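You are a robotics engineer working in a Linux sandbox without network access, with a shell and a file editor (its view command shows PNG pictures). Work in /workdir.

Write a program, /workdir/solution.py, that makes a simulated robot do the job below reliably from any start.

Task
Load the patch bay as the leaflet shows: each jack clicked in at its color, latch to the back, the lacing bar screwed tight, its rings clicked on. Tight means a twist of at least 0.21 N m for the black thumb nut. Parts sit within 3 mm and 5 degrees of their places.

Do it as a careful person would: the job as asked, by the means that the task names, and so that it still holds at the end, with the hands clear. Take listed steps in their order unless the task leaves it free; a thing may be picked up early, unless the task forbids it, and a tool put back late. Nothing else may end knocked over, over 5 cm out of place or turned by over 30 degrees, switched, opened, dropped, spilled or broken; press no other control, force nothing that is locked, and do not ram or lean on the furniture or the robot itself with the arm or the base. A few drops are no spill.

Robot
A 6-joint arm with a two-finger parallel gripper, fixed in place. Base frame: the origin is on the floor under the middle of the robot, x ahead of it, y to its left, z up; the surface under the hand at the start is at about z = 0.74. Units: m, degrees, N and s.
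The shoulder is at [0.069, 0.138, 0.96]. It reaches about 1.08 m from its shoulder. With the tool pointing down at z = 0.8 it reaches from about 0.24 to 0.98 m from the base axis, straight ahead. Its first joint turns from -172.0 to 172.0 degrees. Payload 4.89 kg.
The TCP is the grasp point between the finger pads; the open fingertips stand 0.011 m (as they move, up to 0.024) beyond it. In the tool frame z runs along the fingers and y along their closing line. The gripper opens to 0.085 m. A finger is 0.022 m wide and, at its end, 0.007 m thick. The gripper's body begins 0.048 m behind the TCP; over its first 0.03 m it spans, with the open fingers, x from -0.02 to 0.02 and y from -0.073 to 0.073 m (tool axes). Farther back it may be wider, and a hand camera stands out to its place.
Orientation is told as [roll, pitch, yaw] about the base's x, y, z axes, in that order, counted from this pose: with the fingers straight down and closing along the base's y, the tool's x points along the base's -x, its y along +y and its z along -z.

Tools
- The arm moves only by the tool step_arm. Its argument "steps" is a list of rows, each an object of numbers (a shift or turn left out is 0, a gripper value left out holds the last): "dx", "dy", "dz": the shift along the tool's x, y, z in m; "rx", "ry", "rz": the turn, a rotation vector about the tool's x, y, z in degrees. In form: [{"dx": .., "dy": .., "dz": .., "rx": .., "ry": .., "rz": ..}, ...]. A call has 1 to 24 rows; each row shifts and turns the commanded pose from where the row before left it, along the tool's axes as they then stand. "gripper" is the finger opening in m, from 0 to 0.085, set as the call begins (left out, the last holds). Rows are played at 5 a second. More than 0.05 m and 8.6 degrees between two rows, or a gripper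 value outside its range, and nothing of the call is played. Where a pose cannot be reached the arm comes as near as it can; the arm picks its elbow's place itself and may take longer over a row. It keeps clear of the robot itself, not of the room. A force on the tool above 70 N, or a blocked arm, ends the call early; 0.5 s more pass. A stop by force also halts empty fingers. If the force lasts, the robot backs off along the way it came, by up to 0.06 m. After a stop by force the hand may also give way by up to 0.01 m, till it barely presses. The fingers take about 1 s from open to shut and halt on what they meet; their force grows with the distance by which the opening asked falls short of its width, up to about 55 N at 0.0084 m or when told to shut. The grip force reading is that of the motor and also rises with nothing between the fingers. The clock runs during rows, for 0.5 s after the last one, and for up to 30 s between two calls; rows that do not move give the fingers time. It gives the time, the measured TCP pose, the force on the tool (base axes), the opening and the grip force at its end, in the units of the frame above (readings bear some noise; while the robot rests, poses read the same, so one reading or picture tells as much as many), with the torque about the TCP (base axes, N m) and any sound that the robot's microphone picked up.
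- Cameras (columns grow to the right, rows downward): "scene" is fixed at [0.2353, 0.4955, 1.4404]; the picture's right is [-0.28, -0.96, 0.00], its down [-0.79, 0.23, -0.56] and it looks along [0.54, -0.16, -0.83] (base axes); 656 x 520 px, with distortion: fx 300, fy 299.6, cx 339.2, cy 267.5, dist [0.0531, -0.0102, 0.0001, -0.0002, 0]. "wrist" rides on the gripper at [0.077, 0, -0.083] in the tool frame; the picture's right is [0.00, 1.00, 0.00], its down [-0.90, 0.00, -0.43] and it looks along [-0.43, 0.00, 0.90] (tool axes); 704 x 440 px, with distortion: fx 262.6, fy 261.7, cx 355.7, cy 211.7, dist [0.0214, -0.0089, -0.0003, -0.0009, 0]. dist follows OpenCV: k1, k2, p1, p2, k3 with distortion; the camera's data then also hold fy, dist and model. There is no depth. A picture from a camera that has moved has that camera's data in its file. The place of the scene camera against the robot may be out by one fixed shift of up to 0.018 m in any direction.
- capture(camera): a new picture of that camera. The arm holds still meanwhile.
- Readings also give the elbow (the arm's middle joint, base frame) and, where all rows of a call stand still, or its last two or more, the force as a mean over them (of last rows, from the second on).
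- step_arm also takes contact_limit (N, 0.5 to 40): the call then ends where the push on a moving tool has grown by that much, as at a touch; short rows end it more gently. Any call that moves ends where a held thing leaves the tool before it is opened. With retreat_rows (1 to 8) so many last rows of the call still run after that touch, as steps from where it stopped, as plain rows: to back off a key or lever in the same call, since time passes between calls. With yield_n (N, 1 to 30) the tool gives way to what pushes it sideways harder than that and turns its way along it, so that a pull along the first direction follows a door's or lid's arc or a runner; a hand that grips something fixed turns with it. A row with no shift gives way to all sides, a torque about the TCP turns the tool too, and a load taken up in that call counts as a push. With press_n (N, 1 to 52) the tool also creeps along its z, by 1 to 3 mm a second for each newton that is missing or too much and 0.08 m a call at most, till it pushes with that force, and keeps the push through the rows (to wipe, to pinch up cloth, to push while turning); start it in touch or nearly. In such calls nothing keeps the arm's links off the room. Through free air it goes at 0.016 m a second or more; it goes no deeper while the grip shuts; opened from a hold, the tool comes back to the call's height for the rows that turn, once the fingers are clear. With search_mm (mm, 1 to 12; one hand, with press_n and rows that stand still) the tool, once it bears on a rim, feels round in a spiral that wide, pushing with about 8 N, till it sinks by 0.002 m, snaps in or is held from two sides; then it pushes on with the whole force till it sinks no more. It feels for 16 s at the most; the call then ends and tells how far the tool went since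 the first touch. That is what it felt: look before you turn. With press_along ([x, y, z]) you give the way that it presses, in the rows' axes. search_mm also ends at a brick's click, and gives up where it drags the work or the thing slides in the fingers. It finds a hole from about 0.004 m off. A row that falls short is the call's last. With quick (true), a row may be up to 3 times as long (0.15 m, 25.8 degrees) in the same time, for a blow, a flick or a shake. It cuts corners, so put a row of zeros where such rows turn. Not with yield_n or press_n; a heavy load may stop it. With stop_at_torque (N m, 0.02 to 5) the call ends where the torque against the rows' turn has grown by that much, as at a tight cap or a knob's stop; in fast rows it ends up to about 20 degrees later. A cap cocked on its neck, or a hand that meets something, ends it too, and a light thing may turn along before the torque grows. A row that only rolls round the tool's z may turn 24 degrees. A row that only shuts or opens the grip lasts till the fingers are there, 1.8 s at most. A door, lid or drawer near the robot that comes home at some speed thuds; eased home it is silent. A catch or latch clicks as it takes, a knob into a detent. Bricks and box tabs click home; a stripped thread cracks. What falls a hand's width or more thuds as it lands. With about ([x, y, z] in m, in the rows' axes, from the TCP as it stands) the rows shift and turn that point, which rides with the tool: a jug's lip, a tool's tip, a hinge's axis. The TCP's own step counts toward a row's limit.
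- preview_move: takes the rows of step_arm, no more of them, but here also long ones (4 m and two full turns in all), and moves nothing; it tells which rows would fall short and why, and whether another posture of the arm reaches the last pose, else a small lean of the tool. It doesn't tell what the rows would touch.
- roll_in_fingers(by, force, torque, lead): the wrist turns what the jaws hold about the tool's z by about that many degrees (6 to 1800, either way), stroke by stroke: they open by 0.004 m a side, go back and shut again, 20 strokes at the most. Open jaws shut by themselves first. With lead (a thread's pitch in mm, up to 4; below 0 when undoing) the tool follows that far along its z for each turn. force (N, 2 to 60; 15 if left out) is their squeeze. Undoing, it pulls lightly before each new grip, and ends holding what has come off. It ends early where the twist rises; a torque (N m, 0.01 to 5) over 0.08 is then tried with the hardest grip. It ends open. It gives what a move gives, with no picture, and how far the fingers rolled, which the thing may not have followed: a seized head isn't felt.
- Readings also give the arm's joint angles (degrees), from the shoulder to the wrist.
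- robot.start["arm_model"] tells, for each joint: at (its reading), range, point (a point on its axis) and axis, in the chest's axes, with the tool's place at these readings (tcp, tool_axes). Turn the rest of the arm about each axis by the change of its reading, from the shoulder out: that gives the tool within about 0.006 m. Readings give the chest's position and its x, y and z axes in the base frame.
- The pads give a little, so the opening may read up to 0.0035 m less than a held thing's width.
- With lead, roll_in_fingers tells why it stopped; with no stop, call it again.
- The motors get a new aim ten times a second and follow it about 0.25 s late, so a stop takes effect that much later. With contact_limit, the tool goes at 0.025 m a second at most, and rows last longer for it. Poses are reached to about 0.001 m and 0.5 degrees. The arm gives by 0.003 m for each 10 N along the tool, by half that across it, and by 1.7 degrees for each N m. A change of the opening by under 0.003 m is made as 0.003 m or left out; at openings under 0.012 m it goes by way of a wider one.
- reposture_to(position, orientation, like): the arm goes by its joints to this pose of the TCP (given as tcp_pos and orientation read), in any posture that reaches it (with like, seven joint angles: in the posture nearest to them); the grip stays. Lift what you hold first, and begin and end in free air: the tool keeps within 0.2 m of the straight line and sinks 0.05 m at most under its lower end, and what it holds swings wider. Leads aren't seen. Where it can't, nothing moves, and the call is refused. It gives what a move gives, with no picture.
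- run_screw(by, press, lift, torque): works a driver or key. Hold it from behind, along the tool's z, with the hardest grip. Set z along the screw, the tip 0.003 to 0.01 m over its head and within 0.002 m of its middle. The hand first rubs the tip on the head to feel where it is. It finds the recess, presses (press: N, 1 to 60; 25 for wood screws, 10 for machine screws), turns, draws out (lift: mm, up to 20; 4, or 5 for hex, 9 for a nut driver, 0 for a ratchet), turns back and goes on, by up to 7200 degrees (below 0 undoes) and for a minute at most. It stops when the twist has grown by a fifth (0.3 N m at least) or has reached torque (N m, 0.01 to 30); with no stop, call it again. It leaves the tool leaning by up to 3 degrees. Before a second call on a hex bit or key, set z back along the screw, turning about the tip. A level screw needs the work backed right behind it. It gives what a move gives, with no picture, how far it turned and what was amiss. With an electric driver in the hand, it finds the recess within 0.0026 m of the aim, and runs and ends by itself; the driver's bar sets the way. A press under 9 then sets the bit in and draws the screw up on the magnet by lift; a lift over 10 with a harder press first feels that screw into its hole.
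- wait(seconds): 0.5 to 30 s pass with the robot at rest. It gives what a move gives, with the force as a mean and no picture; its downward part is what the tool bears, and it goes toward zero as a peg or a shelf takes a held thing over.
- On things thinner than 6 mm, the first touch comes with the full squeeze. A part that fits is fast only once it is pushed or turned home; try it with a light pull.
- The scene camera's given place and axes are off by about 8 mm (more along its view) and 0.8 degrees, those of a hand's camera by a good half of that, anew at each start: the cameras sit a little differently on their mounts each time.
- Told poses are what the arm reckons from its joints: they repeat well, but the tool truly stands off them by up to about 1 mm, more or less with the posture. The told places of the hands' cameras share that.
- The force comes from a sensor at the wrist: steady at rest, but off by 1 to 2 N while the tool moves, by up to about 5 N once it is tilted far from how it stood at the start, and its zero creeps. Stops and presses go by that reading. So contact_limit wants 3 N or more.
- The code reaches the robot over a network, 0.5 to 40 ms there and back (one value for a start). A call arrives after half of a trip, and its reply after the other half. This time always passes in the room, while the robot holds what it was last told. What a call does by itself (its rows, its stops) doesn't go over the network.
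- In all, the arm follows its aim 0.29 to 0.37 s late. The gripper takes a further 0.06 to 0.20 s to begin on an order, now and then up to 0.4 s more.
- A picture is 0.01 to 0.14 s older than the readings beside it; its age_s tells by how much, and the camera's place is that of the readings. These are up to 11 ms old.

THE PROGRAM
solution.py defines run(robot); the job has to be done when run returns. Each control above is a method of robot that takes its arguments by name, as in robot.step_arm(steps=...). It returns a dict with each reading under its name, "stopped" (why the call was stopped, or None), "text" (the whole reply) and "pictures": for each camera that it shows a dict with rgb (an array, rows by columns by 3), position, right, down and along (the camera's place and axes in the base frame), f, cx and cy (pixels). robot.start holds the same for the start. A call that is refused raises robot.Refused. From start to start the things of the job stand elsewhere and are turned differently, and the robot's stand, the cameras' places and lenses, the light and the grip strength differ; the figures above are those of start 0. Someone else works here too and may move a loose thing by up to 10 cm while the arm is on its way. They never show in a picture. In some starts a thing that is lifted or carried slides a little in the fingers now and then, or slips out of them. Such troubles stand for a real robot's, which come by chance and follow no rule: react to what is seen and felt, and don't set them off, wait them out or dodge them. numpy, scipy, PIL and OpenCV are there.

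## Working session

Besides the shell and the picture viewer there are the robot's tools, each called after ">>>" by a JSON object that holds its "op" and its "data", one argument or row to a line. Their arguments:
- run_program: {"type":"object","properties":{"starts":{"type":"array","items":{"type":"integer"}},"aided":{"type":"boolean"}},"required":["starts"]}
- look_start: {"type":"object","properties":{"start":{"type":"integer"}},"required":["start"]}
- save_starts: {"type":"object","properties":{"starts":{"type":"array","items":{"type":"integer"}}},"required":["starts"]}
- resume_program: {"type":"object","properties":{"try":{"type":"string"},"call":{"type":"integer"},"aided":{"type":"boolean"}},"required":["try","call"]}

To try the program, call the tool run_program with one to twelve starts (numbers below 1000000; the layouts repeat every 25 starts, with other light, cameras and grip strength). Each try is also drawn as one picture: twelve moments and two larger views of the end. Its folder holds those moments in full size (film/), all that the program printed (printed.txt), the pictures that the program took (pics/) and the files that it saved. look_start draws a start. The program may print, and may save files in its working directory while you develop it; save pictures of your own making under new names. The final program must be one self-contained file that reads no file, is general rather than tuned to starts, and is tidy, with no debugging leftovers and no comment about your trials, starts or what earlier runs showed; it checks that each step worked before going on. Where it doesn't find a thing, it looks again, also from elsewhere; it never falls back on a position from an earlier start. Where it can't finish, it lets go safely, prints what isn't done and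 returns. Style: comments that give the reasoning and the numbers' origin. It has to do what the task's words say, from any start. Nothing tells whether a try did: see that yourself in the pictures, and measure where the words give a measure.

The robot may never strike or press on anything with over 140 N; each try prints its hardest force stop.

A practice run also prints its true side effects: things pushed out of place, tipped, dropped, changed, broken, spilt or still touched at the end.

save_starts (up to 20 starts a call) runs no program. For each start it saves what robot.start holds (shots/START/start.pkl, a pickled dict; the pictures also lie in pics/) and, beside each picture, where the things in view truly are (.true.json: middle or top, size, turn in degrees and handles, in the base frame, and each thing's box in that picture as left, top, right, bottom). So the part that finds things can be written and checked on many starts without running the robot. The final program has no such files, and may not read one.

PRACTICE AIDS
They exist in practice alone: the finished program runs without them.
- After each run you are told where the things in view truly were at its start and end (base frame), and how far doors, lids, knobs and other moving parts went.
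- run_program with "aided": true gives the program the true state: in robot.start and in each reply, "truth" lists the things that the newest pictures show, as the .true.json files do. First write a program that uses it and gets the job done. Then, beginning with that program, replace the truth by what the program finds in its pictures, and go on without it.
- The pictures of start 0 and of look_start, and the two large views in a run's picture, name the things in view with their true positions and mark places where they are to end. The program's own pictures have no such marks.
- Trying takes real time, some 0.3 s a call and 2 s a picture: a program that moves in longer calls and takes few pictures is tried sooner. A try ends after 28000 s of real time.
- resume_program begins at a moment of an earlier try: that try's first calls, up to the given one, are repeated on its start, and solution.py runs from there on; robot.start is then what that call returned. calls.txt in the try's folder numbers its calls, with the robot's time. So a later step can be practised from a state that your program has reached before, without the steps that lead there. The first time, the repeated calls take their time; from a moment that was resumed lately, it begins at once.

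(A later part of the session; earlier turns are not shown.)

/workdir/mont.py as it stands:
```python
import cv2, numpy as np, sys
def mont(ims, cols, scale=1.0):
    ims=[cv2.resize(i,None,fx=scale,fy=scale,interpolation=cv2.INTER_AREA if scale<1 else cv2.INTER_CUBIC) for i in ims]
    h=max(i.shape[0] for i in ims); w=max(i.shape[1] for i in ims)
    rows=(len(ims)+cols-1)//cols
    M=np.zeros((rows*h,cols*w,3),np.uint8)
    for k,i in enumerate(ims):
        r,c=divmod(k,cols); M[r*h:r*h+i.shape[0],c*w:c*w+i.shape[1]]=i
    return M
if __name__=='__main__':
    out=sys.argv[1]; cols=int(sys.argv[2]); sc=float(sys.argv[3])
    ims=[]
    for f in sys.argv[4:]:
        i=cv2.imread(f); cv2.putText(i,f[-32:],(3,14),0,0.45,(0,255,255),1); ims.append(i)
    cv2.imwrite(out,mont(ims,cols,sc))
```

```bash
cd /workdir; cat src/p6*.py
```

```text
# ------------------------------------------------------------------------------------- the job

TABLE = 740     # the table's height as the task gives it; the calibration then measures it
HIGH = 1095     # TCP height for looking round; the leaflets reach up to about 1000
STROKE = 300    # what the last joint can turn in one go, with 25 degrees to spare at each end
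LEAD = 1.0      # the studs are M6
THREAD = 6.1    # how far a nut still has to go once its first turn has caught


class Job:
    def __init__(self, robot):
        self.robot, self.arm = robot, Arm(robot)
        self.mount, self.wood = Frame(), None
        self.bench = self.planner = None
        self.held = None        # the part in the hand, in the tool's frame
        self.missed = None      # the part that was lost or not found, where it was last known
        self.attempt = 0        # of the present step; each looks from somewhere else

    # Getting to know the place

    def picture(self):
        picture = self.robot.capture(camera="wrist")["pictures"]["wrist"]
        view = View(picture, self.arm.measured, self.arm.width, self.mount)
        if self.wood is None:
            self.wood = wood_colour([view])
        view.sort_colours(self.wood)
        return view

    def look_from_above(self, radius, azimuth, pitch):
        arm, azimuth = self.arm, azimuth + 12 * (self.attempt % 2)
        pose = arm.around(radius, azimuth, HIGH, azimuth, pitch)
        if self.planner:
            self.travel(pose)
        else:
            above = np.r_[arm.pose[:2], HIGH, arm.pose[3:]]
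            arm.move(above, *arm.swing(above, pose)[1:], settle=2)
        return self.picture()

    def find_panel(self):
        """Looks to both sides of where the hand starts, ever further out."""
        middle = self.arm.azimuth(self.arm.pose)
        for radius, step in itertools.product((560, 680), (0, 1, -1, 2, -2, 3, -3)):
            view = self.look_from_above(radius, middle + 24 * step, -8)
            view.sort_colours(wood_colour([view]))
            if panel := spot_panel(view, TABLE):
                return panel
        raise Trouble("the panel does not show anywhere")

    def survey(self, panel):
        """Two rings of views that cover all the table within reach."""
        middle, steps = self.arm.azimuth(panel.origin), np.arange(-48, 49, 24)
        if self.arm.azimuth(self.arm.pose) > middle:
            steps = -steps
        for radius, pitch, order in ((500, 0, steps), (730, -18, steps[::-1])):
            for step in order:
                yield self.look_from_above(radius, middle + step, pitch)

    def study_strip(self, panel):
        """Views of the strip. Turning shows the camera's sideways offset, tilting its height."""
        views = []
        for x, yaw, pitch, distance in (
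                (0, 0, 5, 200), (0, 0, 25, 200), (0, 0, -20, 230), (-150, 0, 5, 200),
                (-80, -90, 0, 250), (60, -80, 20, 250), (150, 0, 5, 200), (80, 90, 0, 250),
                (-60, 80, 20, 250), (0, 40, 0, 260)):
            pose = self.planner.viewpoint(panel @ (x, 0, STRIP_TOP), distance + 15 * self.attempt,
                                          panel.yaw + 90 + yaw, pitch)
            if self.planner.room([pose], self.arm.opening, height=CRUISE) > 20:
                self.travel(pose)
                views.append(self.picture())
        return views

    def get_bearings(self):
        """Finds panel, table and leaflet, calibrates the camera, and lists the loose parts."""
        panel = self.find_panel()
        views = list(self.survey(panel))
        self.wood = wood_colour(views)
        for view in views:
            view.sort_colours(self.wood)
        self.planner = Planner(self.arm, Bench(panel, views))
        close = self.study_strip(panel)
        self.mount, panel = calibrate(close, spot_panel(close[0], TABLE) or panel)
        colours = strip_colours(close[0], panel)
        if not colours:
            raise Trouble("the colour strip cannot be read")
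        for view in views:
            view.set_mount(self.mount)
        self.bench = self.planner.bench = Bench(panel, views, colours)
        self.bench.notice_bar(views)
        for view in views + close:
            self.bench.notice(view)

    # Looking for parts

    def look_at(self, point, distance, yaws=None):
        """A view of a place, with as little turning and tilting of the hand as will do."""
        arm, yaw = self.arm, self.arm.pose[3] + 70 * (self.attempt > 1)
        yaws = yaw + np.arange(0, 360, 30) if yaws is None else yaws
        for pitch, extra in ((5, 0), (5, 40), (-12, 20), (-12, 70), (-25, 60), (-32, 140)):
            poses = [self.planner.viewpoint(point, distance + extra, way, pitch) for way in yaws]
            for pose in sorted(poses, key=lambda pose: abs(wrap(pose[3] - yaw))):
                if self.planner.room([pose], arm.opening, self.held, height=CRUISE) > 15:
                    self.travel(pose)
                    return self.picture()
        raise Trouble("there is no room to look at a place")

    def search_panel(self, name, near):
        """Looks for a part that has fallen on or against the panel."""
        bench, panel = self.bench, self.bench.panel
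        yaws = panel.yaw + np.array([90, -90])
        places = [panel @ (x, PORT_Y, PLATE_TOP) for x in (-150, 0, 150)]
        for place in sorted(places, key=lambda place: level_distance(place, near)):
            view = self.look_at(place, 200, yaws)
            for pixel in bench.strays(view, name)[:2]:
                spot = view.on_plane(pixel, place[2])
                pair = [self.look_at(spot + x * panel.axes[:, 0], 160, yaws) for x in (-45, 45)]
                if part := bench.locate(name, pair):
                    bench.loose.append(part)
                    return

    def search(self, name, near=None):
        """Looks ever more thoroughly for the parts of a kind that are not on the list."""
        bench = self.bench

        def take_in(view):
            bench.notice_bar([view]) if name == "bar" else bench.notice(view)

        def stages():
            # A shove carries a part 100 mm, and one that is dropped bounces about as far.
            if near is not None:
                if bench.off_board(near) < 100 and name != "bar":
                    yield self.search_panel(name, near)
                yield take_in(self.look_at(near, 330))
            for part in list(bench.loose):      # from afar, one kind can pass for another
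                if bench.lacking(part.name) < 0 and part in bench.loose:
                    part.coarseness = math.inf
                    yield take_in(self.look_at(part.middle, 170))
            for view in self.survey(bench.panel):
                yield take_in(view)
            if name != "bar":
                yield self.search_panel(name, bench.panel.origin)
            for y, x in itertools.product((-140, 130, -10), range(-600, 601, 200)):
                place = bench.panel @ (x, y, 0)
                if bench.inside(place) > 0 and self.arm.radius(place) < 1100:
                    yield take_in(self.look_at(place, 280))

        for _ in stages():
            if bench.lacking(name) <= 0:
                break
        note("sought", name, bench.lacking(name))

    def examine(self, part, grasp):
        """Looks closely at a part before it is taken. Gives it as it then shows, or None."""
        def found(view):
            return next((p for p in self.bench.notice(view)
                         if level_distance(p.middle, place) < 16), None)

        place, seen, pose = part.middle, None, backed(grasp.pose, 70)
        if part.astray:     # it has only just been located
            return part
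        if part.name == "bar":
            seen = self.examine_bar(part)
        else:
            # From just behind the grasp it shows between the fingers, unless the camera hangs low.
            opening = round(grasp.width + 12)
            if grasp.pose[4] > -10 and self.attempt < 2 and self.planner.room([pose], opening) > 8:
                self.open(opening)
                self.travel(pose)
                seen = found(self.picture())
            seen = seen or found(self.look_at(place, 150))
        if not seen:
            self.bench.loose = [p for p in self.bench.loose if p is not part]
            self.bench.mirages += [place] * (self.bench.inside(place) < 10)
            self.missed = part
        return seen

    def examine_bar(self, bar):
        """Sets the bar's frame from its two holes, since they have to meet the studs."""
        for distance in (210, 280, 230):
            view = self.look_at(bar.middle, distance, bar.frame.yaw + np.array([90, -90]))
            score, rough = spot_bar(view, bar.frame, 120, range(-15, 16))
            holes = [dark_dot(view, rough @ Frame(origin=(x, 0, BAR.high[2])), 3.7, 6)
                     for x in STUDS]
            if all(hole is not None for hole in holes) \
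                    and abs(level_distance(*holes) - np.ptp(STUDS)) < 3:
                bar.frame = Frame(turn(UP, bearing(holes[1] - holes[0])),
                                  np.mean(holes, axis=0) - BAR.high[2] * UP)
                return bar
            if score > BAR_SCORE:
                bar.frame = rough
        return None

    def check_grip(self):
        """Fits the held jack in a picture, which tells which end is up and where its latch is."""
        view, held = self.picture(), self.held
        outline = Outline(view, held.name, view.tool @ held.middle, view.clear, doubt=1)
        # The latch holds the jack's body 3 mm off one pad, and that gap shows plainly.
        ways = [held.frame, *(held.frame.turned(axis, 180, held.middle) for axis in (UP, X, Y))]
        costs = [outline.cost(outline.refine(view.tool @ way, view.tool.axes.T[:1], ()))
                 for way in ways]
        note("grip", held.name, np.round(costs))
        held.frame = ways[np.argmin(np.multiply(costs, (1, 1.1, 1.3, 1.3)))]    # the first is likeliest

    # Moving and handling

    def travel(self, pose):
        self.arm.move(*self.planner.route(pose, self.held), settle=2)

    def open(self, opening):
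        if abs(self.arm.width - opening) > 2.5:     # the gripper makes no smaller changes
            self.arm.grip(opening)

    def over(self, pose):
        """How high the hand stands over a pose."""
        return self.arm.measured.origin[2] - pose[2]

    def pick(self, part, grasp):
        arm = self.arm
        self.open(grasp.opening)
        self.travel(backed(grasp.pose, APPROACH))
        blocked = arm.feel(grasp.pose, 8)
        # The pads centre the part and square it; the other ways it stays where it lay.
        lag = (arm.measured.inverse() @ grasp.pose[:3]) * (1, 0, 1)
        width = 0 if blocked else arm.grip(0)
        note("pick", part.name, grasp.purpose, grasp.pose.round(1), grasp.opening, "width", round(width, 1), lag.round(1))
        self.bench.loose.remove(part)
        # The pads give a little, and the nut's flutes differ by 2 mm.
        if width > 10 if part.astray else abs(width - grasp.width) < 2.2:
            self.held = Part(part.name, grasp.held.frame.moved(lag), astray=part.astray)
            return
        self.open(grasp.opening)
        arm.move(backed(arm.pose, APPROACH), step=15)
        self.planner.failed.append(grasp.pose)
        if part.astray:
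            self.missed = part
        else:
            self.bench.loose.append(Part(part.name, part.frame))    # to be looked at afresh
        raise Trouble("the fingers met something on their way" if blocked else
                      f"the grip is {width:.1f} mm wide, not {grasp.width:.1f}")

    def let_go(self, play):
        """Opens by so much to each side, and draws back along the fingers."""
        self.arm.grip(self.arm.width + 2 * play)
        self.held = None
        self.arm.move(backed(self.arm.pose, APPROACH), step=15, settle=0)

    def put(self, pose):
        """Sets the held part down on the table, feeling for anything that has been moved there."""
        held = self.held
        self.travel(shifted(pose, 30 * UP))
        self.arm.move(shifted(pose, -12 * UP), step=5, contact_limit=4)
        gap, frame = self.over(pose), self.arm.measured @ held.frame
        note("put", pose.round(1), round(gap, 1))
        if gap > 14 + 8 * held.astray:      # the lowest part is 15 mm high
            raise Trouble("something is in the way of putting a part down")
        # A part that has slid in the fingers touches early, and may have turned as well.
        frame = resting(held.shape, frame.axes, frame @ held.shape.middle, self.bench.floor)
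        self.bench.loose.append(Part(held.name, frame, placed=abs(gap) < 2.5 and not held.astray))
        if held.astray:     # it will settle in a way of its own
            rest = resting(held.shape, held.shape.rests[0], frame.origin, self.bench.floor)
            self.bench.loose[-1].frame = rest
        self.let_go(6)

    def put_back(self):
        """Looks at the table, and sets the held part down on a free spot."""
        arm, bench = self.arm, self.bench
        self.travel(np.r_[arm.pose[:2], max(arm.pose[2], bench.floor + 170), arm.pose[3:]])
        view = self.picture()
        view.clear &= ~view.covered([view.tool @ self.held.points], margin=25)
        bench.notice(view)
        grasp = Grasp("shift", arm.pose, arm.width, self.held, arm.pose[4])
        pose = self.planner.free_spot(grasp, bench.panel)
        if pose is None:
            raise Trouble("there is no free spot to put a part down")
        self.put(pose)

    def choose(self, name, goal):
        """The part to take next for a kind, and its grasp: one of that kind, or one in the way."""
        bench, plan = self.bench, self.planner.plan
        if self.missed and bench.lacking(self.missed.name) > 0:
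            self.search(self.missed.name, np.r_[self.missed.middle[:2], bench.floor])
        self.missed = None
        if not any(part.name == name for part in bench.loose):
            self.search(name)
        # What has fallen on the panel comes first, and what may be a table leg comes last.
        parts = sorted((part for part in bench.loose if part.name == name or part.astray),
                       key=lambda part: (not part.astray, bench.inside(part.middle) < 10,
                                         level_distance(part.middle, self.arm.pose)))
        if not parts:
            raise Missing("no such part shows anywhere")
        for need, part in itertools.product((3, 1), parts[:1] if parts[0].astray else parts):
            if grasp := plan(part, goal, need):
                return part, grasp
        near = sorted(bench.loose, key=lambda part: level_distance(part.middle, parts[0].middle))
        for part in near[1:4]:
            if level_distance(part.middle, parts[0].middle) < 120 \
                    and (grasp := plan(part, goal, 1, ("shift",))):
                return part, grasp
        bench.loose.remove(parts[0])
        self.missed = parts[0]
        raise Trouble("there is no room to take the part")

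    def fetch(self, name, goal):
        """Gets a part into the grip that it is fitted in, and gives the pose that fits it."""
        plan = self.planner.plan
        for _ in range(8):
            part, grasp = self.choose(name, goal)
            purposes = ("fit", "stand", "shift") if part.name == name else ("shift",)
            part = self.examine(part, grasp)
            if part is None or part.name != grasp.held.name:
                continue
            grasp = plan(part, goal, 3, purposes) or plan(part, goal, 1, purposes)
            if grasp is None:
                continue
            self.pick(part, grasp)
            if grasp.purpose != "fit":
                self.put(grasp.end)
                continue
            self.arm.move(shifted(self.arm.pose, 40 * UP), step=20)
            if name in JACK_ORDER:
                self.check_grip()
            if (pose := self.planner.fitting(self.held, goal, grasp.pose[3])) is not None:
                return pose
            self.put_back()
        raise Trouble("the part could not be brought into the right grip")

    # Fitting

    def lower(self, pose, entry):
        """Feels down from above where the part would first touch; gives the height that is left."""
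        self.travel(shifted(pose, (entry + 15) * UP))      # it may have slid down in the fingers
        hover(self)
        self.arm.feel(shifted(pose, -3 * UP), 4)
        note("touch", round(self.over(pose), 1), (self.bench.panel.inverse() @ self.arm.measured.origin).round(1))
        return self.over(pose)

    def holds_fast(self):
        """Takes off the push, and tries the part with a light pull."""
        self.arm.press(2, rows=5)
        return self.arm.feel(shifted(self.arm.pose, 6 * UP), 4)

    def click_in(self, name, goal, entry):
        """Feels a jack into its port, or a ring on to the bar, and presses it home."""
        arm, pose = self.arm, self.fetch(name, goal)
        for attempt in range(4):
            if attempt == 2 and name in JACK_ORDER:
                # A port is keyed, so the latch may be on the other side after all.
                self.held.frame = self.held.frame.turned(UP, 180, self.held.middle)
                if (pose := self.planner.fitting(self.held, goal, pose[3])) is None:
                    break
            if self.lower(pose, entry) > entry + 4:
                raise Trouble("the part meets something above its place")
            clicked = arm.press(25, search_mm=3)
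            note("search", clicked, round(self.over(pose), 1), (self.bench.panel.inverse() @ self.arm.measured.origin).round(1))
            for force in (38, 50):      # push fits need up to 45 N; that is safe once it has entered
                if not clicked and self.over(pose) < entry - 2.5:
                    clicked = arm.press(force, rows=5)
                    note("press", force, clicked, round(self.over(pose), 1))
            arm.press(2, rows=5)
            if self.over(pose) < entry - 3 if clicked else self.over(pose) < 2 and self.holds_fast():
                return self.let_go(3.5)
            arm.move(np.r_[arm.pose[:2], pose[2] + entry + 8, arm.pose[3:]], step=5)
        raise Trouble("the part did not click in")

    def slide_on(self, name, goal, entry):
        """Lowers a spacer or the bar over the studs, down to its seat."""
        arm, pose = self.arm, self.fetch(name, goal)
        gap = self.lower(pose, entry)
        for _ in range(3):
            if gap > 3:
                arm.press(10, search_mm=2.5)
                arm.press(2, rows=4)
                arm.feel(np.r_[arm.pose[:2], pose[2] - 3, arm.pose[3:]], 4)
                gap = self.over(pose)
                note("slide", round(gap, 1), (self.bench.panel.inverse() @ self.arm.measured.origin).round(1))
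        if gap > 3:
            raise Trouble("the part does not go down over the stud")
        self.let_go(4)

    def screw_on(self, name, goal, entry):
        """Starts a nut on its stud, runs it down in long strokes and tightens it."""
        arm, pose = self.arm, self.fetch(name, goal)
        first = np.r_[pose[:3], arm.azimuth(pose) - 10 + STROKE / 2, 0]
        self.lower(first, entry)
        arm.press(8, search_mm=2)
        # It is turned under a light push, and not let go, until the thread has caught.
        arm.roll(STROKE, press_n=6)
        note("caught", round(self.over(pose), 1))
        if not self.holds_fast():
            raise Trouble("the nut's thread did not catch")
        self.held, height = None, THREAD
        for _ in range(12):     # it needs 7 or 8 strokes
            arm.grip(37)
            arm.roll(arm.pose[3] - first[3])
            arm.move(shifted(first, max(height, 0) * UP))
            if abs(arm.grip(0) - 27) > 3:
                raise Missing("the nut is no longer on its stud")
            jammed = arm.roll(STROKE, LEAD, stop_at_torque=0.1)
            height -= LEAD * (first[3] - arm.pose[3]) / 360
            note("stroke", jammed, round(height, 1), round(self.over(pose), 1), arm.reply["force"], arm.reply["torque"])
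            if jammed and height < 2.5 and self.tighten():
                return arm.move(backed(arm.pose, APPROACH), step=15)
        raise Missing("the nut does not come tight on the bar")

    def tighten(self):
        """Twists the nut to 0.32 N m, which is 0.21 and the 0.1 by which a reading may be off."""
        arm = self.arm
        arm.grip(37)
        arm.roll(arm.pose[3] - arm.azimuth(arm.pose))
        arm.reply = self.robot.roll_in_fingers(by=90, force=30, torque=0.32, lead=LEAD)
        arm.aim, arm.opening = arm.measured, round(arm.width)
        arm.adopt()
        note("tighten", arm.reply["stopped"], arm.reply.get("fingers rolled"), arm.width)
        return "rose to the torque" in (arm.reply["stopped"] or "")

    # The steps

    def recover(self):
        """Gets clear after a trouble; a part that is still in the hand goes back on the table."""
        arm = self.arm
        arm.adopt()
        if self.held and arm.grip(0) > 10:
            return self.put_back()
        if self.held:
            self.held, self.missed = None, Part(self.held.name, arm.measured @ self.held.frame)
        if self.bench and arm.pose[2] < self.bench.floor + 150:
            arm.move(backed(arm.pose, APPROACH), step=15, contact_limit=15)
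        self.open(max(arm.width, 35))

    def persist(self, title, action, *arguments):
        """Tries a step till it has worked."""
        for self.attempt in range(8):
            try:
                if self.attempt:
                    self.recover()
                return action(*arguments)
            except (Trouble, self.robot.Refused) as trouble:
                print(f"{title}: {trouble}; trying again")
        raise Missing("it failed eight times")

    def steps(self):
        """The leaflet's steps in order: title, method, kind, place, and how far it has to go in."""
        for name in JACK_ORDER:
            for port, x in enumerate(CELLS):
                if self.bench.colours[port] == name:
                    yield (f"{name} jack in port {port + 1}", self.click_in, name,
                           (x, PORT_Y, JACK_SEAT), PORT_RIM - JACK_SEAT)
        for name, method, seat, top, xs in (
                ("spacer", self.slide_on, PLATE_TOP, STUD_TIP, STUDS),
                ("bar", self.slide_on, BAR_SEAT, STUD_TIP, (0,)),
                ("nut", self.screw_on, BAR_TOP, STUD_TIP, STUDS),
                ("ring", self.click_in, RING_SEAT, BAR_TOP, PIPS)):
            for number, x in enumerate(xs, 1):
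                yield f"{name} {number} of {len(xs)}", method, name, (x, STUD_Y, seat), top - seat

    def install(self, title, method, name, place, entry):
        goal = self.bench.panel @ Frame(origin=place)
        self.persist(title, method, name, goal, entry)
        self.bench.fitted.append(Part(name, goal))

    def withdraw(self):
        """Leaves nothing in the hand, and lifts it clear of the work."""
        arm = self.arm
        if self.held:
            self.persist("letting go", self.recover)
        if self.bench:
            self.open(max(arm.width, 35))
            self.travel(self.planner.raised(np.r_[arm.pose[:4], 0], self.bench.floor + 250, 0))


def note(*a):
    pass


def hover(job):
    pass


def run(robot):
    job, left = Job(robot), ["finding the panel", "all of the leaflet's steps"]
    try:
        job.persist(left[0], job.get_bearings)
        steps = list(job.steps())
        left = [step[0] for step in steps]
        for step in steps:
            job.install(*step)
            left.pop(0)
        print("Done: all jacks and rings clicked in, and both nuts are tight.")
    except Missing as reason:
        print(f"Stopped at {left[0]}: {reason}. Not done: {', '.join(left)}.")
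    try:
        job.withdraw()
    except (Trouble, Missing, robot.Refused) as reason:
        print(f"The hand could not be drawn clear: {reason}.")
```

```bash
cd /workdir; cat off.py; cat show.py; cat diffs.py; ls runs; du -sh runs; df -h . | tail -1
```

```text
import pickle, numpy as np, cv2, glob, json
import main as M
from main import *
from mont import mont
def he0():
    h=np.load('/workdir/he0.npy'); return Frame(cv2.Rodrigues(h[:3])[0],1000*h[3:])
def tool_of(r): return Frame(Rotation.from_euler("xyz", r["orientation"], degrees=True).as_matrix()@tool_axes(0,0),1000*np.array(r['tcp_pos']))
def oldview(f,mount=None):
    r=pickle.load(open(f,'rb')); q=r.get('prev',r)
    return View(r['pictures']['wrist'],tool_of(q),1000*q['width'],mount or Frame())
COL={'red':(0,0,255),'orange':(0,140,255),'yellow':(0,255,255),'green':(0,200,0),'blue':(255,60,0),'pale':(255,255,255),'dark':(200,0,200)}
def cls(v):
    im=sum(v.shares[k][...,None]*np.float32(c) for k,c in COL.items()); im=im.clip(0,255); im[~v.clear]*=0.5
    return im.astype('u1')
def bgr(v): return np.ascontiguousarray(v.rgb[...,::-1].clip(0,255).astype('u1'))
def loadV(f,mount=None,wood=None):
    p,t,w=pickle.load(open(f,'rb'))[:3]; v=View(p,t,w,mount or Frame()); v.name=f[-9:-4]
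    if wood is not None: v.sort_colours(wood)
    return v
def draw(im,v,part,col=(255,255,255),sc=1,off=(0,0)):
    for pc in part.shape.pieces:
        h=cv2.convexHull(np.int32(((v.project(part.frame@pc)-off+0.5)*sc-0.5)*16)); cv2.polylines(im,[h],True,col,1,cv2.LINE_AA,4)
def truth(s):
    T={}
    for f in glob.glob(f'/workdir/shots/{s}/**/*.true.json',recursive=True):
        for t in json.load(open(f))['things']: T[(t['name'],tuple(t['centre']))]=t
    return list(T.values())
def kind(n): return next((k for k in ('nut','ring','spacer','cream','blue','red','green','yellow','bar') if k in n),None)
def bearings(run,nclose=10):
    V=[loadV(f) for f in sorted(glob.glob(run+'/V*.pkl'))]
    n=next(i for i,v in enumerate(V) if v.tool.origin[2]<1080)
    views=V[n-10:n]; close=V[n:n+nclose]; wood=wood_colour(views)
    for v in V[:n+nclose]: v.sort_colours(wood)
    panel=spot_panel(V[n-11],740)
    miss=0; mount,panel=calibrate(close,spot_panel(close[0],740) or panel)
    for v in views: v.set_mount(mount)
    b=Bench(panel,views,strip_colours(close[0],panel)); b.notice_bar(views)
    return b,views,close,mount,wood,miss
# show.py run n n n ... : views with what the bench knew at the time (white), held part (magenta)
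import sys
from off import *
def state(run):
    d=pickle.load(open(sorted(glob.glob(run+'/K*.pkl'))[0],'rb')); return d['s']
def show(run,ns,out='v/a.png',cols=2,sc=1.0,both=False,crop=None):
    mount,wood,bench=state(run)[:3]; ims=[]
    for n in ns:
        f=run+'/V%04d.pkl'%n; v=loadV(f,mount,wood); d=pickle.load(open(f,'rb')); im=bgr(v)
        for p in d[4] or []:
            if v.shows(p.middle): draw(im,v,p)
        if d[3]: draw(im,v,Part(d[3].name,d[1]@d[3].frame),(255,0,255))
        cv2.putText(im,str(n),(3,14),0,0.5,(0,255,255),1)
        for i in [im]+[cls(v)]*both: ims.append(i if crop is None else i[crop[1]:crop[3],crop[0]:crop[2]])
    cv2.imwrite(out,mont(ims,cols,sc))
if __name__=='__main__':
    a=[x for x in sys.argv[2:] if x[0]!='-']
    show('runs/'+sys.argv[1],[int(x) for x in a],both='-c' in sys.argv)
import sys
from off import *
def diffs(run,lo=0,hi=9999):
    prev=None
    for f in sorted(glob.glob(run+'/V*.pkl')):
        d=pickle.load(open(f,'rb')); L=d[4]; n=int(f[-8:-4])
        if L is None: continue
        if prev and lo<=pn<=hi:
            gone=[p for p in prev if not any(q.name==p.name and level_distance(p.middle,q.middle)<10 for q in L)]
            new=[p for p in L if not any(q.name==p.name and level_distance(p.middle,q.middle)<10 for q in prev)]
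            s=lambda P:[(p.name,*p.middle[:2].round().astype(int).tolist(),p.uprightness) for p in P]
            if gone or new: print(pn,'-',s(gone),'+',s(new))
        prev,pn=L,n
if __name__=='__main__': diffs('runs/'+sys.argv[1],*map(int,sys.argv[2:]))
002_start1
003_start0
004_start0
005_start0
006_start0
007_start1
007_start11
007_start2
007_start5
007_start6
007_start8
008_start0
009_start0
010_start0
011_start0
012_start0
013_start0
014_start0
015_start0
016_start0
017_start0
018_start0
019_start0
020_start0
020_start8
021_start0
021_start13
021_start7
021_start8
022_start0
022_start7
022_start8
023_start1
023_start10
023_start11
023_start12
023_start2
023_start3
023_start4
023_start5
023_start6
023_start9
024_start1
2.8G	runs
/dev/vda        252G  4.2G   77G   6% /
```

>>> {"op": "run_program", "data": {
  "starts": [13,14,15,16,17,18,19]
}}

```text
start 13: the program ran to its end; ended at 1324 s after 594 calls; force stops 0; side effects: none; picture: runs/025_start13/film.png
truly, at the start (base frame, m): lacing bar middle [0.407, 0.723, 0.748], turned -39.0 degrees; bar spacer middle [0.229, 0.916, 0.761], turned 109.0 degrees; bar spacer middle [0.629, 0.435, 0.761], turned 19.0 degrees; blue network jack middle [0.226, 0.474, 0.748], turned -47.0 degrees; blue network jack middle [0.11, 0.586, 0.748], turned -159.0 degrees; yellow network jack middle [0.125, 0.67, 0.748], turned 137.0 degrees; blue network jack middle [0.293, 0.541, 0.748], turned 93.0 degrees; cream coax coupler middle [0.567, 0.424, 0.748], turned 49.0 degrees; red network jack middle [0.441, 0.385, 0.748], turned 14.0 degrees; green network jack middle [0.344, 0.496, 0.748], turned 124.0 degrees; blue network jack middle [0.026, 0.77, 0.748], turned -170.0 degrees; yellow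 network jack middle [0.113, 0.741, 0.748], turned 29.0 degrees; cream coax coupler middle [0.008, 0.662, 0.748], turned 28.0 degrees; red network jack middle [0.528, 0.303, 0.748], turned 8.0 degrees; green network jack middle [0.406, 0.42, 0.748], turned -126.0 degrees; black thumb nut middle [0.193, 0.643, 0.749], turned 66.0 degrees
truly, at the end (base frame, m): lacing bar middle [0.362, 0.645, 0.822], turned -45.0 degrees; bar spacer middle [0.482, 0.526, 0.793], turned 93.0 degrees; blue network jack middle [0.309, 0.676, 0.788], turned -45.0 degrees; blue network jack middle [0.275, 0.71, 0.788], turned -45.0 degrees; yellow network jack middle [0.292, 0.693, 0.788], turned -45.0 degrees; blue network jack middle [0.258, 0.727, 0.788], turned -45.0 degrees; cream coax coupler middle [0.326, 0.66, 0.79], turned -45.0 degrees; red network jack middle [0.343, 0.643, 0.788], turned -45.0 degrees; green network jack middle [0.36, 0.626, 0.788], turned -45.0 degrees; blue network jack middle [0.377, 0.609, 0.788], turned -45.0 degrees; yellow network jack middle [0.394, 0.592, 0.788], turned -45.0 degrees; cream coax coupler middle [0.411, 0.575, 0.79], turned -45.0 degrees; red network jack middle [0.428, 0.558, 0.788], turned -45.0 degrees; green network jack middle [0.445, 0.541, 0.788], turned -45.0 degrees; black thumb nut middle [0.243, 0.764, 0.835], turned 129.0 degrees; black thumb nut middle [0.481, 0.526, 0.835], turned -168.0 degrees
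done 594 1264 327 MB

start 14: the program ran to its end; ended at 1260 s after 574 calls; force stops 0; side effects: none; picture: runs/025_start14/film.png
truly, at the start (base frame, m): lacing bar middle [0.415, 0.783, 0.748], turned 128.0 degrees; bar spacer middle [0.27, 0.595, 0.761], turned 123.0 degrees; bar spacer middle [0.439, 0.415, 0.761], turned -21.0 degrees; blue network jack middle [0.281, 0.4, 0.748], turned -179.0 degrees; blue network jack middle [0.105, 0.751, 0.748], turned 141.0 degrees; yellow network jack middle [0.199, 0.605, 0.748], turned -69.0 degrees; blue network jack middle [0.138, 0.664, 0.757], turned -27.0 degrees; cream coax coupler middle [0.547, 0.613, 0.748], turned -100.0 degrees; red network jack middle [0.382, 0.374, 0.748], turned -50.0 degrees; green network jack middle [0.367, 0.446, 0.748], turned -169.0 degrees; blue network jack middle [0.104, 0.575, 0.748], turned 80.0 degrees; yellow network jack middle [0.205, 0.681, 0.748], turned 107.0 degrees; cream coax coupler middle [0.254, 0.497, 0.748], turned 108.0 degrees; red network jack middle [0.543, 0.33, 0.748], turned -5.0 degrees; green network jack middle [0.533, 0.447, 0.748], turned 143.0 degrees; black thumb nut middle [0.225, 0.934, 0.749], turned -120.0 degrees
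truly, at the end (base frame, m): lacing bar middle [0.362, 0.645, 0.822], turned 135.0 degrees; bar spacer middle [0.481, 0.527, 0.793], turned 109.0 degrees; bar spacer middle [0.243, 0.764, 0.793], turned -37.0 degrees; blue network jack middle [0.377, 0.609, 0.788], turned -44.0 degrees; blue network jack middle [0.275, 0.71, 0.788], turned -45.0 degrees; yellow network jack middle [0.292, 0.693, 0.788], turned -45.0 degrees; blue network jack middle [0.258, 0.727, 0.788], turned -45.0 degrees; cream coax coupler middle [0.326, 0.66, 0.79], turned -44.0 degrees; red network jack middle [0.343, 0.643, 0.788], turned -45.0 degrees; green network jack middle [0.36, 0.626, 0.788], turned -45.0 degrees; blue network jack middle [0.309, 0.676, 0.788], turned -45.0 degrees; yellow network jack middle [0.394, 0.592, 0.788], turned -45.0 degrees; cream coax coupler middle [0.411, 0.575, 0.79], turned -45.0 degrees; red network jack middle [0.428, 0.558, 0.788], turned -44.0 degrees; green network jack middle [0.445, 0.541, 0.788], turned -45.0 degrees; black thumb nut middle [0.481, 0.526, 0.835], turned 108.0 degrees
done 574 1231 327 MB

start 15: the program ran to its end; ended at 1422 s after 746 calls; force stops 0; side effects: none; picture: runs/025_start15/film.png
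truly, at the start (base frame, m): lacing bar middle [0.88, 0.353, 0.748], turned -89.0 degrees; bar spacer middle [0.939, 0.417, 0.761], turned -106.0 degrees; bar spacer middle [0.965, 0.14, 0.761], turned -45.0 degrees; blue network jack middle [0.697, 0.207, 0.748], turned -61.0 degrees; blue network jack middle [0.639, 0.687, 0.748], turned 152.0 degrees; yellow network jack middle [0.668, 0.424, 0.748], turned 171.0 degrees; blue network jack middle [0.607, 0.448, 0.748], turned -152.0 degrees; cream coax coupler middle [0.676, 0.322, 0.748], turned 174.0 degrees; red network jack middle [0.582, 0.091, 0.748], turned 89.0 degrees; green network jack middle [0.641, 0.375, 0.748], turned 20.0 degrees; blue network jack middle [0.677, 0.598, 0.748], turned -177.0 degrees; yellow network jack middle [0.716, 0.503, 0.748], turned -153.0 degrees; cream coax coupler middle [0.633, 0.494, 0.748], turned -2.0 degrees; red network jack middle [0.64, -0.008, 0.748], turned 70.0 degrees; green network jack middle [0.657, 0.122, 0.748], turned -88.0 degrees; black thumb nut middle [0.923, 0.477, 0.749], turned -171.0 degrees
truly, at the end (base frame, m): lacing bar middle [0.88, 0.353, 0.748], turned -89.0 degrees; bar spacer middle [0.683, 0.47, 0.761], turned -105.0 degrees; bar spacer middle [0.965, 0.14, 0.761], turned -45.0 degrees; blue network jack middle [0.797, 0.482, 0.788], turned -91.0 degrees; blue network jack middle [0.797, 0.314, 0.789], turned -90.0 degrees; yellow network jack middle [0.797, 0.434, 0.788], turned -90.0 degrees; blue network jack middle [0.797, 0.41, 0.788], turned -90.0 degrees; cream coax coupler middle [0.797, 0.386, 0.79], turned -90.0 degrees; red network jack middle [0.797, 0.362, 0.788], turned -90.0 degrees; green network jack middle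 [0.797, 0.218, 0.788], turned -90.0 degrees; blue network jack middle [0.797, 0.458, 0.788], turned -90.0 degrees; yellow network jack middle [0.797, 0.29, 0.788], turned -90.0 degrees; cream coax coupler middle [0.797, 0.266, 0.79], turned -90.0 degrees; red network jack middle [0.797, 0.242, 0.788], turned -90.0 degrees; green network jack middle [0.797, 0.338, 0.788], turned -90.0 degrees; black thumb nut middle [0.923, 0.477, 0.749], turned -171.0 degrees
[70] blue jack in port 2: the move ended early (stopped in row 13: the held thing left the tool
[231] yellow jack in port 9: the move ended early (stopped in row 9: the held thing left the too
[273] yellow jack in port 9: the move ended early (stopped in row 23: the held thing left the to
[409] red jack in port 11: the move ended early (stopped in row 21: the held thing left the tool
[495] green jack in port 12: the move ended early (stopped in row 11: the held thing left the to
[604] spacer 1 of 2: the part could not be brought into the right grip; trying again
[679] spacer 1 of 2: the part could not be brought into the right grip; trying again
[688] spacer 1 of 2: the move ended early (stopped in row 4: the held thing left the tool; the c
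[705] spacer 1 of 2: the fingers met something on their way; trying again
[724] spacer 1 of 2: there is no room to take the part; trying again
[732] spacer 1 of 2: there is no room to take the part; trying again
[739] spacer 1 of 2: there is no room to take the part; trying again
[746] spacer 1 of 2: there is no room to take the part; trying again
ne 1680, in install
    self.persist(title, method, name, goal, entry)
    ~~~~~~~~~~~~^^^^^^^^^^^^^^^^^^^^^^^^^^^^^^^^^^
  File "/workdir/main.py", line 1661, in persist
    raise Missing("it failed eight times")
main.Missing: it failed eight times

start 16: the program ran to its end; ended at 1575 s after 734 calls; force stops 0; side effects: none; picture: runs/025_start16/film.png
truly, at the start (base frame, m): lacing bar middle [0.765, 0.342, 0.748], turned -80.0 degrees; bar spacer middle [0.511, 0.475, 0.761], turned -55.0 degrees; bar spacer middle [0.576, 0.257, 0.761], turned 175.0 degrees; blue network jack middle [0.473, 0.288, 0.748], turned 69.0 degrees; blue network jack middle [0.581, 0.683, 0.748], turned 101.0 degrees; yellow network jack middle [0.506, 0.623, 0.748], turned 85.0 degrees; blue network jack middle [0.462, 0.478, 0.748], turned 8.0 degrees; cream coax coupler middle [0.432, 0.163, 0.748], turned 49.0 degrees; red network jack middle [0.562, 0.08, 0.748], turned -63.0 degrees; green network jack middle [0.511, 0.229, 0.748], turned -5.0 degrees; blue network jack middle [0.446, 0.603, 0.748], turned -116.0 degrees; yellow network jack middle [0.581, 0.648, 0.748], turned -61.0 degrees; cream coax coupler middle [0.553, 0.34, 0.748], turned -75.0 degrees; red network jack middle [0.446, 0.085, 0.748], turned -16.0 degrees; green network jack middle [0.544, 0.143, 0.757], turned -60.0 degrees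; black thumb nut middle [0.665, 0.097, 0.749], turned -1.0 degrees
truly, at the end (base frame, m): lacing bar middle [0.663, 0.35, 0.822], turned -90.0 degrees; bar spacer middle [0.663, 0.182, 0.793], turned -55.0 degrees; blue network jack middle [0.647, 0.482, 0.788], turned -90.0 degrees; blue network jack middle [0.647, 0.41, 0.788], turned -90.0 degrees; yellow network jack middle [0.647, 0.434, 0.788], turned -90.0 degrees; blue network jack middle [0.647, 0.458, 0.788], turned -90.0 degrees; cream coax coupler middle [0.647, 0.266, 0.79], turned -89.0 degrees; red network jack middle [0.647, 0.362, 0.788], turned -90.0 degrees; green network jack middle [0.647, 0.218, 0.788], turned -90.0 degrees; blue network jack middle [0.647, 0.314, 0.788], turned -90.0 degrees; yellow network jack middle [0.647, 0.29, 0.788], turned -90.0 degrees; cream coax coupler middle [0.647, 0.386, 0.79], turned -90.0 degrees; red network jack middle [0.647, 0.242, 0.788], turned -90.0 degrees; green network jack middle [0.647, 0.338, 0.788], turned -90.0 degrees; black thumb nut middle [0.662, 0.182, 0.835], turned 82.0 degrees; black thumb nut middle [0.662, 0.518, 0.835], turned -58.0 degrees
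[149] blue jack in port 8: the move ended early (stopped in row 4: the held thing left the tool;
[274] cream jack in port 10: the grip is 22.8 mm wide, not 16.8; trying again
[380] green jack in port 7: the move ended early (stopped in row 8: the held thing left the tool
[468] green jack in port 12: the part did not click in; trying again
done 734 1479 327 MB

start 17: the program ran to its end; ended at 802 s after 365 calls; force stops 0; side effects: none; picture: runs/025_start17/film.png
truly, at the start (base frame, m): lacing bar middle [0.759, 0.381, 0.748], turned -89.0 degrees; bar spacer middle [0.437, 0.461, 0.761], turned -119.0 degrees; bar spacer middle [0.619, -0.036, 0.761], turned 115.0 degrees; blue network jack middle [0.431, 0.269, 0.748], turned 172.0 degrees; blue network jack middle [0.51, 0.623, 0.748], turned 114.0 degrees; yellow network jack middle [0.52, 0.572, 0.748], turned -8.0 degrees; blue network jack middle [0.548, 0.372, 0.748], turned -153.0 degrees; cream coax coupler middle [0.777, 0.141, 0.748], turned -2.0 degrees; red network jack middle [0.429, 0.132, 0.748], turned -72.0 degrees; green network jack middle [0.513, 0.195, 0.748], turned 38.0 degrees; blue network jack middle [0.431, 0.709, 0.748], turned -54.0 degrees; yellow network jack middle [0.46, 0.394, 0.748], turned -104.0 degrees; cream coax coupler middle [0.449, 0.332, 0.748], turned -94.0 degrees; red network jack middle [0.475, 0.05, 0.748], turned -45.0 degrees; green network jack middle [0.549, 0.112, 0.748], turned -125.0 degrees; black thumb nut middle [0.58, 0.618, 0.749], turned 45.0 degrees
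truly, at the end (base frame, m): lacing bar middle [0.759, 0.381, 0.748], turned -89.0 degrees; bar spacer middle [0.437, 0.461, 0.761], turned -119.0 degrees; bar spacer middle [0.619, -0.036, 0.761], turned 115.0 degrees; blue network jack middle [0.647, 0.314, 0.788], turned -90.0 degrees; cream coax coupler middle [0.647, 0.386, 0.79], turned -90.0 degrees; red network jack middle [0.429, 0.132, 0.748], turned -72.0 degrees; green network jack middle [0.513, 0.195, 0.748], turned 38.0 degrees; yellow network jack middle [0.647, 0.29, 0.788], turned -90.0 degrees; cream coax coupler middle [0.453, 0.351, 0.759], turned -88.0 degrees; red network jack middle [0.475, 0.05, 0.748], turned -45.0 degrees; green network jack middle [0.549, 0.112, 0.748], turned -125.0 degrees; black thumb nut middle [0.58, 0.618, 0.749], turned 45.0 degrees; black thumb nut middle [0.511, 0.277, 0.749], turned 28.0 degrees; cable ring middle [0.583, 0.025, 0.752], turned -15.0 degrees; cable ring middle [0.613, 0.757, 0.752], turned -74.0 degrees; leaflet middle [0.949, 0.324, 0.873], turned -81.0 degrees
[230] cream jack in port 5: the grip is 22.9 mm wide, not 16.8; trying again
[299] cream jack in port 10: there is no room to take the part; trying again
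[306] cream jack in port 10: there is no room to take the part; trying again
[313] cream jack in port 10: there is no room to take the part; trying again
[325] cream jack in port 10: the grip is 0.0 mm wide, not 23.3; trying again
[338] cream jack in port 10: the grip is 0.0 mm wide, not 26.4; trying again
[345] cream jack in port 10: there is no room to take the part; trying again
[352] cream jack in port 10: there is no room to take the part; trying again
[365] cream jack in port 10: the move ended early (it fell short); trying again
ne 1680, in install
    self.persist(title, method, name, goal, entry)
    ~~~~~~~~~~~~^^^^^^^^^^^^^^^^^^^^^^^^^^^^^^^^^^
  File "/workdir/main.py", line 1661, in persist
    raise Missing("it failed eight times")
main.Missing: it failed eight times

start 18: the program ran to its end; ended at 1262 s after 582 calls; force stops 0; side effects: none; picture: runs/025_start18/film.png
truly, at the start (base frame, m): lacing bar middle [0.639, 0.448, 0.748], turned -47.0 degrees; bar spacer middle [0.277, 0.328, 0.761], turned -129.0 degrees; bar spacer middle [0.587, 0.033, 0.761], turned -103.0 degrees; blue network jack middle [0.649, 0.115, 0.748], turned 66.0 degrees; blue network jack middle [0.447, 0.549, 0.748], turned -91.0 degrees; yellow network jack middle [0.307, 0.268, 0.748], turned 175.0 degrees; blue network jack middle [0.485, 0.193, 0.748], turned -45.0 degrees; cream coax coupler middle [0.507, 0.242, 0.748], turned 124.0 degrees; red network jack middle [0.739, -0.007, 0.748], turned -99.0 degrees; green network jack middle [0.679, 0.037, 0.748], turned -35.0 degrees; blue network jack middle [0.264, 0.395, 0.748], turned -13.0 degrees; yellow network jack middle [0.42, 0.231, 0.748], turned 39.0 degrees; cream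 coax coupler middle [0.286, 0.656, 0.748], turned -173.0 degrees; red network jack middle [0.625, -0.009, 0.748], turned 83.0 degrees; green network jack middle [0.587, 0.105, 0.748], turned -43.0 degrees; black thumb nut middle [0.354, 0.359, 0.749], turned 61.0 degrees
truly, at the end (base frame, m): lacing bar middle [0.61, 0.327, 0.822], turned -45.0 degrees; bar spacer middle [0.49, 0.446, 0.793], turned -119.0 degrees; blue network jack middle [0.624, 0.291, 0.788], turned -45.0 degrees; blue network jack middle [0.522, 0.392, 0.788], turned -45.0 degrees; yellow network jack middle [0.641, 0.274, 0.788], turned -46.0 degrees; blue network jack middle [0.505, 0.409, 0.788], turned -45.0 degrees; cream coax coupler middle [0.658, 0.257, 0.79], turned -45.0 degrees; red network jack middle [0.675, 0.24, 0.788], turned -45.0 degrees; green network jack middle [0.692, 0.223, 0.788], turned -45.0 degrees; blue network jack middle [0.556, 0.358, 0.788], turned -45.0 degrees; yellow network jack middle [0.539, 0.375, 0.788], turned -45.0 degrees; cream coax coupler middle [0.573, 0.341, 0.79], turned -45.0 degrees; red network jack middle [0.59, 0.324, 0.788], turned -45.0 degrees; green network jack middle [0.607, 0.307, 0.788], turned -45.0 degrees; black thumb nut middle [0.728, 0.208, 0.835], turned -162.0 degrees; black thumb nut middle [0.491, 0.446, 0.835], turned -174.0 degrees
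done 582 1164 327 MB

start 19: the program ran to its end; ended at 1279 s after 596 calls; force stops 0; side effects: none; picture: runs/025_start19/film.png
truly, at the start (base frame, m): lacing bar middle [0.766, 0.242, 0.748], turned -102.0 degrees; bar spacer middle [0.491, 0.305, 0.761], turned -126.0 degrees; bar spacer middle [0.657, 0.006, 0.761], turned 121.0 degrees; blue network jack middle [0.524, 0.078, 0.748], turned -102.0 degrees; blue network jack middle [0.525, 0.581, 0.748], turned -81.0 degrees; yellow network jack middle [0.461, 0.408, 0.748], turned 136.0 degrees; blue network jack middle [0.572, 0.372, 0.748], turned 62.0 degrees; cream coax coupler middle [0.614, -0.086, 0.748], turned -132.0 degrees; red network jack middle [0.478, 0.13, 0.748], turned 92.0 degrees; green network jack middle [0.543, 0.256, 0.748], turned -35.0 degrees; blue network jack middle [0.61, 0.695, 0.748], turned 125.0 degrees; yellow network jack middle [0.473, 0.517, 0.748], turned 85.0 degrees; cream coax coupler middle [0.553, 0.309, 0.748], turned 159.0 degrees; red network jack middle [0.511, 0.007, 0.748], turned -128.0 degrees; green network jack middle [0.534, 0.181, 0.748], turned 87.0 degrees; black thumb nut middle [0.842, 0.529, 0.749], turned -81.0 degrees
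truly, at the end (base frame, m): lacing bar middle [0.662, 0.3, 0.822], turned -90.0 degrees; bar spacer middle [0.662, 0.131, 0.793], turned -125.0 degrees; bar spacer middle [0.663, 0.468, 0.793], turned 120.0 degrees; blue network jack middle [0.647, 0.264, 0.788], turned -90.0 degrees; blue network jack middle [0.647, 0.408, 0.788], turned -90.0 degrees; yellow network jack middle [0.647, 0.384, 0.788], turned -90.0 degrees; blue network jack middle [0.647, 0.432, 0.788], turned -90.0 degrees; cream coax coupler middle [0.647, 0.216, 0.79], turned -90.0 degrees; red network jack middle [0.647, 0.312, 0.788], turned -88.0 degrees; green network jack middle [0.647, 0.168, 0.788], turned -90.0 degrees; blue network jack middle [0.647, 0.36, 0.788], turned -90.0 degrees; yellow network jack middle [0.647, 0.24, 0.788], turned -90.0 degrees; cream coax coupler middle [0.647, 0.336, 0.79], turned -90.0 degrees; red network jack middle [0.647, 0.192, 0.788], turned -90.0 degrees; green network jack middle [0.647, 0.288, 0.788], turned -90.0 degrees; black thumb nut middle [0.662, 0.468, 0.835], turned -79.0 degrees
done 596 1185 332 MB
```

```bash
cd /workdir; grep -v '^   #' runs/025_start15/log.txt | awk '/step 12/{f=1} f' | cut -c1-200 | head -90
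```

```text
[531] == step 12 spacer t 1057.5 real 919
[537] pick spacer shift [ 935.   409.3  783.  -120.    15. ] 27 width 14.4 [ 0.1  0.  -0.2]
[539] put [ 677.8  462.6  783.  -122.9   15. ] -0.5
[546] pick spacer shift [ 683.2  470.3  783.8 -122.7    0. ] 27 width 14.4 [-0.2 -0.   0.3]
[548] put [ 682.7  470.2  783.8 -122.9    0. ] 0.1
[555] pick spacer shift [ 682.1  469.9  783.8 -122.8    0. ] 27 width 14.4 [-0.1 -0.   0.1]
[557] put [ 682.7  470.2  783.8 -122.9    0. ] 0.2
[564] pick spacer shift [ 682.8  470.   783.8 -123.2    0. ] 27 width 14.4 [-0.2 -0.  -0. ]
[566] put [ 682.7  470.2  783.8 -122.9    0. ] 0.1
[573] pick spacer shift [ 682.8  469.5  783.8 -122.7    0. ] 27 width 14.1 [0.5 0.  0.3]
[575] put [ 682.7  470.2  783.8 -122.9    0. ] 0.2
[582] pick spacer shift [ 682.9  470.5  783.8 -123.2    0. ] 27 width 14.1 [-0.3 -0.   0.5]
[584] put [ 682.7  470.2  783.8 -122.9    0. ] 0.6
[591] pick spacer shift [ 682.5  469.7  783.8 -122.8    0. ] 27 width 14.1 [ 0.1  0.  -0. ]
[593] put [ 682.7  470.2  783.8 -122.9    0. ] -0.0
[600] pick spacer shift [ 683.1  469.7  783.8 -122.8    0. ] 27 width 14.1 [0.1 0.  0.6]
[602] put [ 682.7  470.2  783.8 -122.9    0. ] 0.7
[604] !! spacer 1 of 2: the part could not be brought into the right grip; trying again
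[612] pick spacer shift [ 683.3  469.6  783.8 -123.3    0. ] 27 width 14.1 [-0.3  0.  -0.4]
[614] put [ 682.7  470.2  783.8 -122.9    0. ] -0.5
[621] pick spacer shift [ 682.1  469.6  783.8 -122.8    0. ] 27 width 14.1 [ 0.3 -0.   0.1]
[623] put [ 682.7  470.2  783.8 -122.9    0. ] 0.2
[630] pick spacer shift [ 682.8  470.4  783.8 -122.8    0. ] 27 width 14.1 [0.2 0.  0.7]
[632] put [ 682.7  470.2  783.8 -122.9    0. ] -0.5
[639] pick spacer shift [ 682.8  470.2  783.8 -123.3    0. ] 27 width 14.1 [-0.4 -0.  -0. ]
[641] put [ 682.7  470.2  783.8 -122.9    0. ] 0.1
[648] pick spacer shift [ 682.9  470.   783.8 -122.8    0. ] 27 width 14.1 [-0.4 -0.  -0.2]
[650] put [ 682.7  470.2  783.8 -122.9    0. ] -0.2
[657] pick spacer shift [ 682.9  469.9  783.8 -122.8    0. ] 27 width 14.1 [0.1 0.  0.3]
[659] put [ 682.7  470.2  783.8 -122.9    0. ] 0.4
[666] pick spacer shift [ 682.7  469.9  783.8 -122.9    0. ] 27 width 13.6 [0.1 0.  0.1]
[668] put [ 682.7  470.2  783.8 -122.9    0. ] 0.1
[675] pick spacer shift [ 682.9  470.   783.8 -122.9    0. ] 27 width 13.6 [-0.3  0.   0.3]
[677] put [ 682.7  470.2  783.8 -122.9    0. ] -0.0
[679] !! spacer 1 of 2: the part could not be brought into the right grip; trying again
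[687] pick spacer shift [682.6 469.6 783.8 -47.9   0. ] 27 width 14.7 [0.1 0.  0.4]
[688] !! spacer 1 of 2: the move ended early (stopped in row 4: the held thing left the tool; the commanded pose is now the measured one); trying again
[698] locate [804. 533. 767.] [0.71, 0.66] [-189.9   38.8   27.5] [ 0.99 -0.1   0.07]
[701] sought spacer 0
[704] pick spacer shift [799.8 523.1 785.  -95.6  30. ] 55 width 0 [-0.1  0.   4.5]
[705] !! spacer 1 of 2: the fingers met something on their way; trying again
[713] locate [803. 533. 765.] [0.73, 0.68] [-191.4   38.6   25.8] [ 1.   -0.05  0.05]
[713] sought spacer 0
[720] pick ring shift [825.5 625.8 767.2   0.6 -30. ] 46 width 33.9 [-0.3  0.  -0.2]
[722] put [661.1 550.1 767.2   2.4 -30. ] -0.2
[724] !! spacer 1 of 2: there is no room to take the part; trying again
[732] locate [802. 527. 745.] [0.68, 0.64] [-177.4   38.4   12.4] [ 0.15 -0.97  0.17]
[732] sought spacer 0
[732] !! spacer 1 of 2: there is no room to take the part; trying again
[739] locate [802. 528. 747.] [0.67, 0.64] [-176.9   38.9   13.2] [ 0.14 -0.99  0.1 ]
[739] sought spacer 0
[739] !! spacer 1 of 2: there is no room to take the part; trying again
[746] locate [802. 527. 747.] [0.68, 0.65] [-177.2   38.9   14.6] [ 0.14 -0.99  0.07]
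[746] sought spacer 0
[746] !! spacer 1 of 2: there is no room to take the part; trying again
Traceback (most recent call last):
  File "/workdir/devrun.py", line 54, in run
    job.install(*step)
    ~~~~~~~~~~~^^^^^^^
  File "/workdir/main.py", line 1680, in install
    self.persist(title, method, name, goal, entry)
    ~~~~~~~~~~~~^^^^^^^^^^^^^^^^^^^^^^^^^^^^^^^^^^
  File "/workdir/main.py", line 1661, in persist
    raise Missing("it failed eight times")
main.Missing: it failed eight times
```

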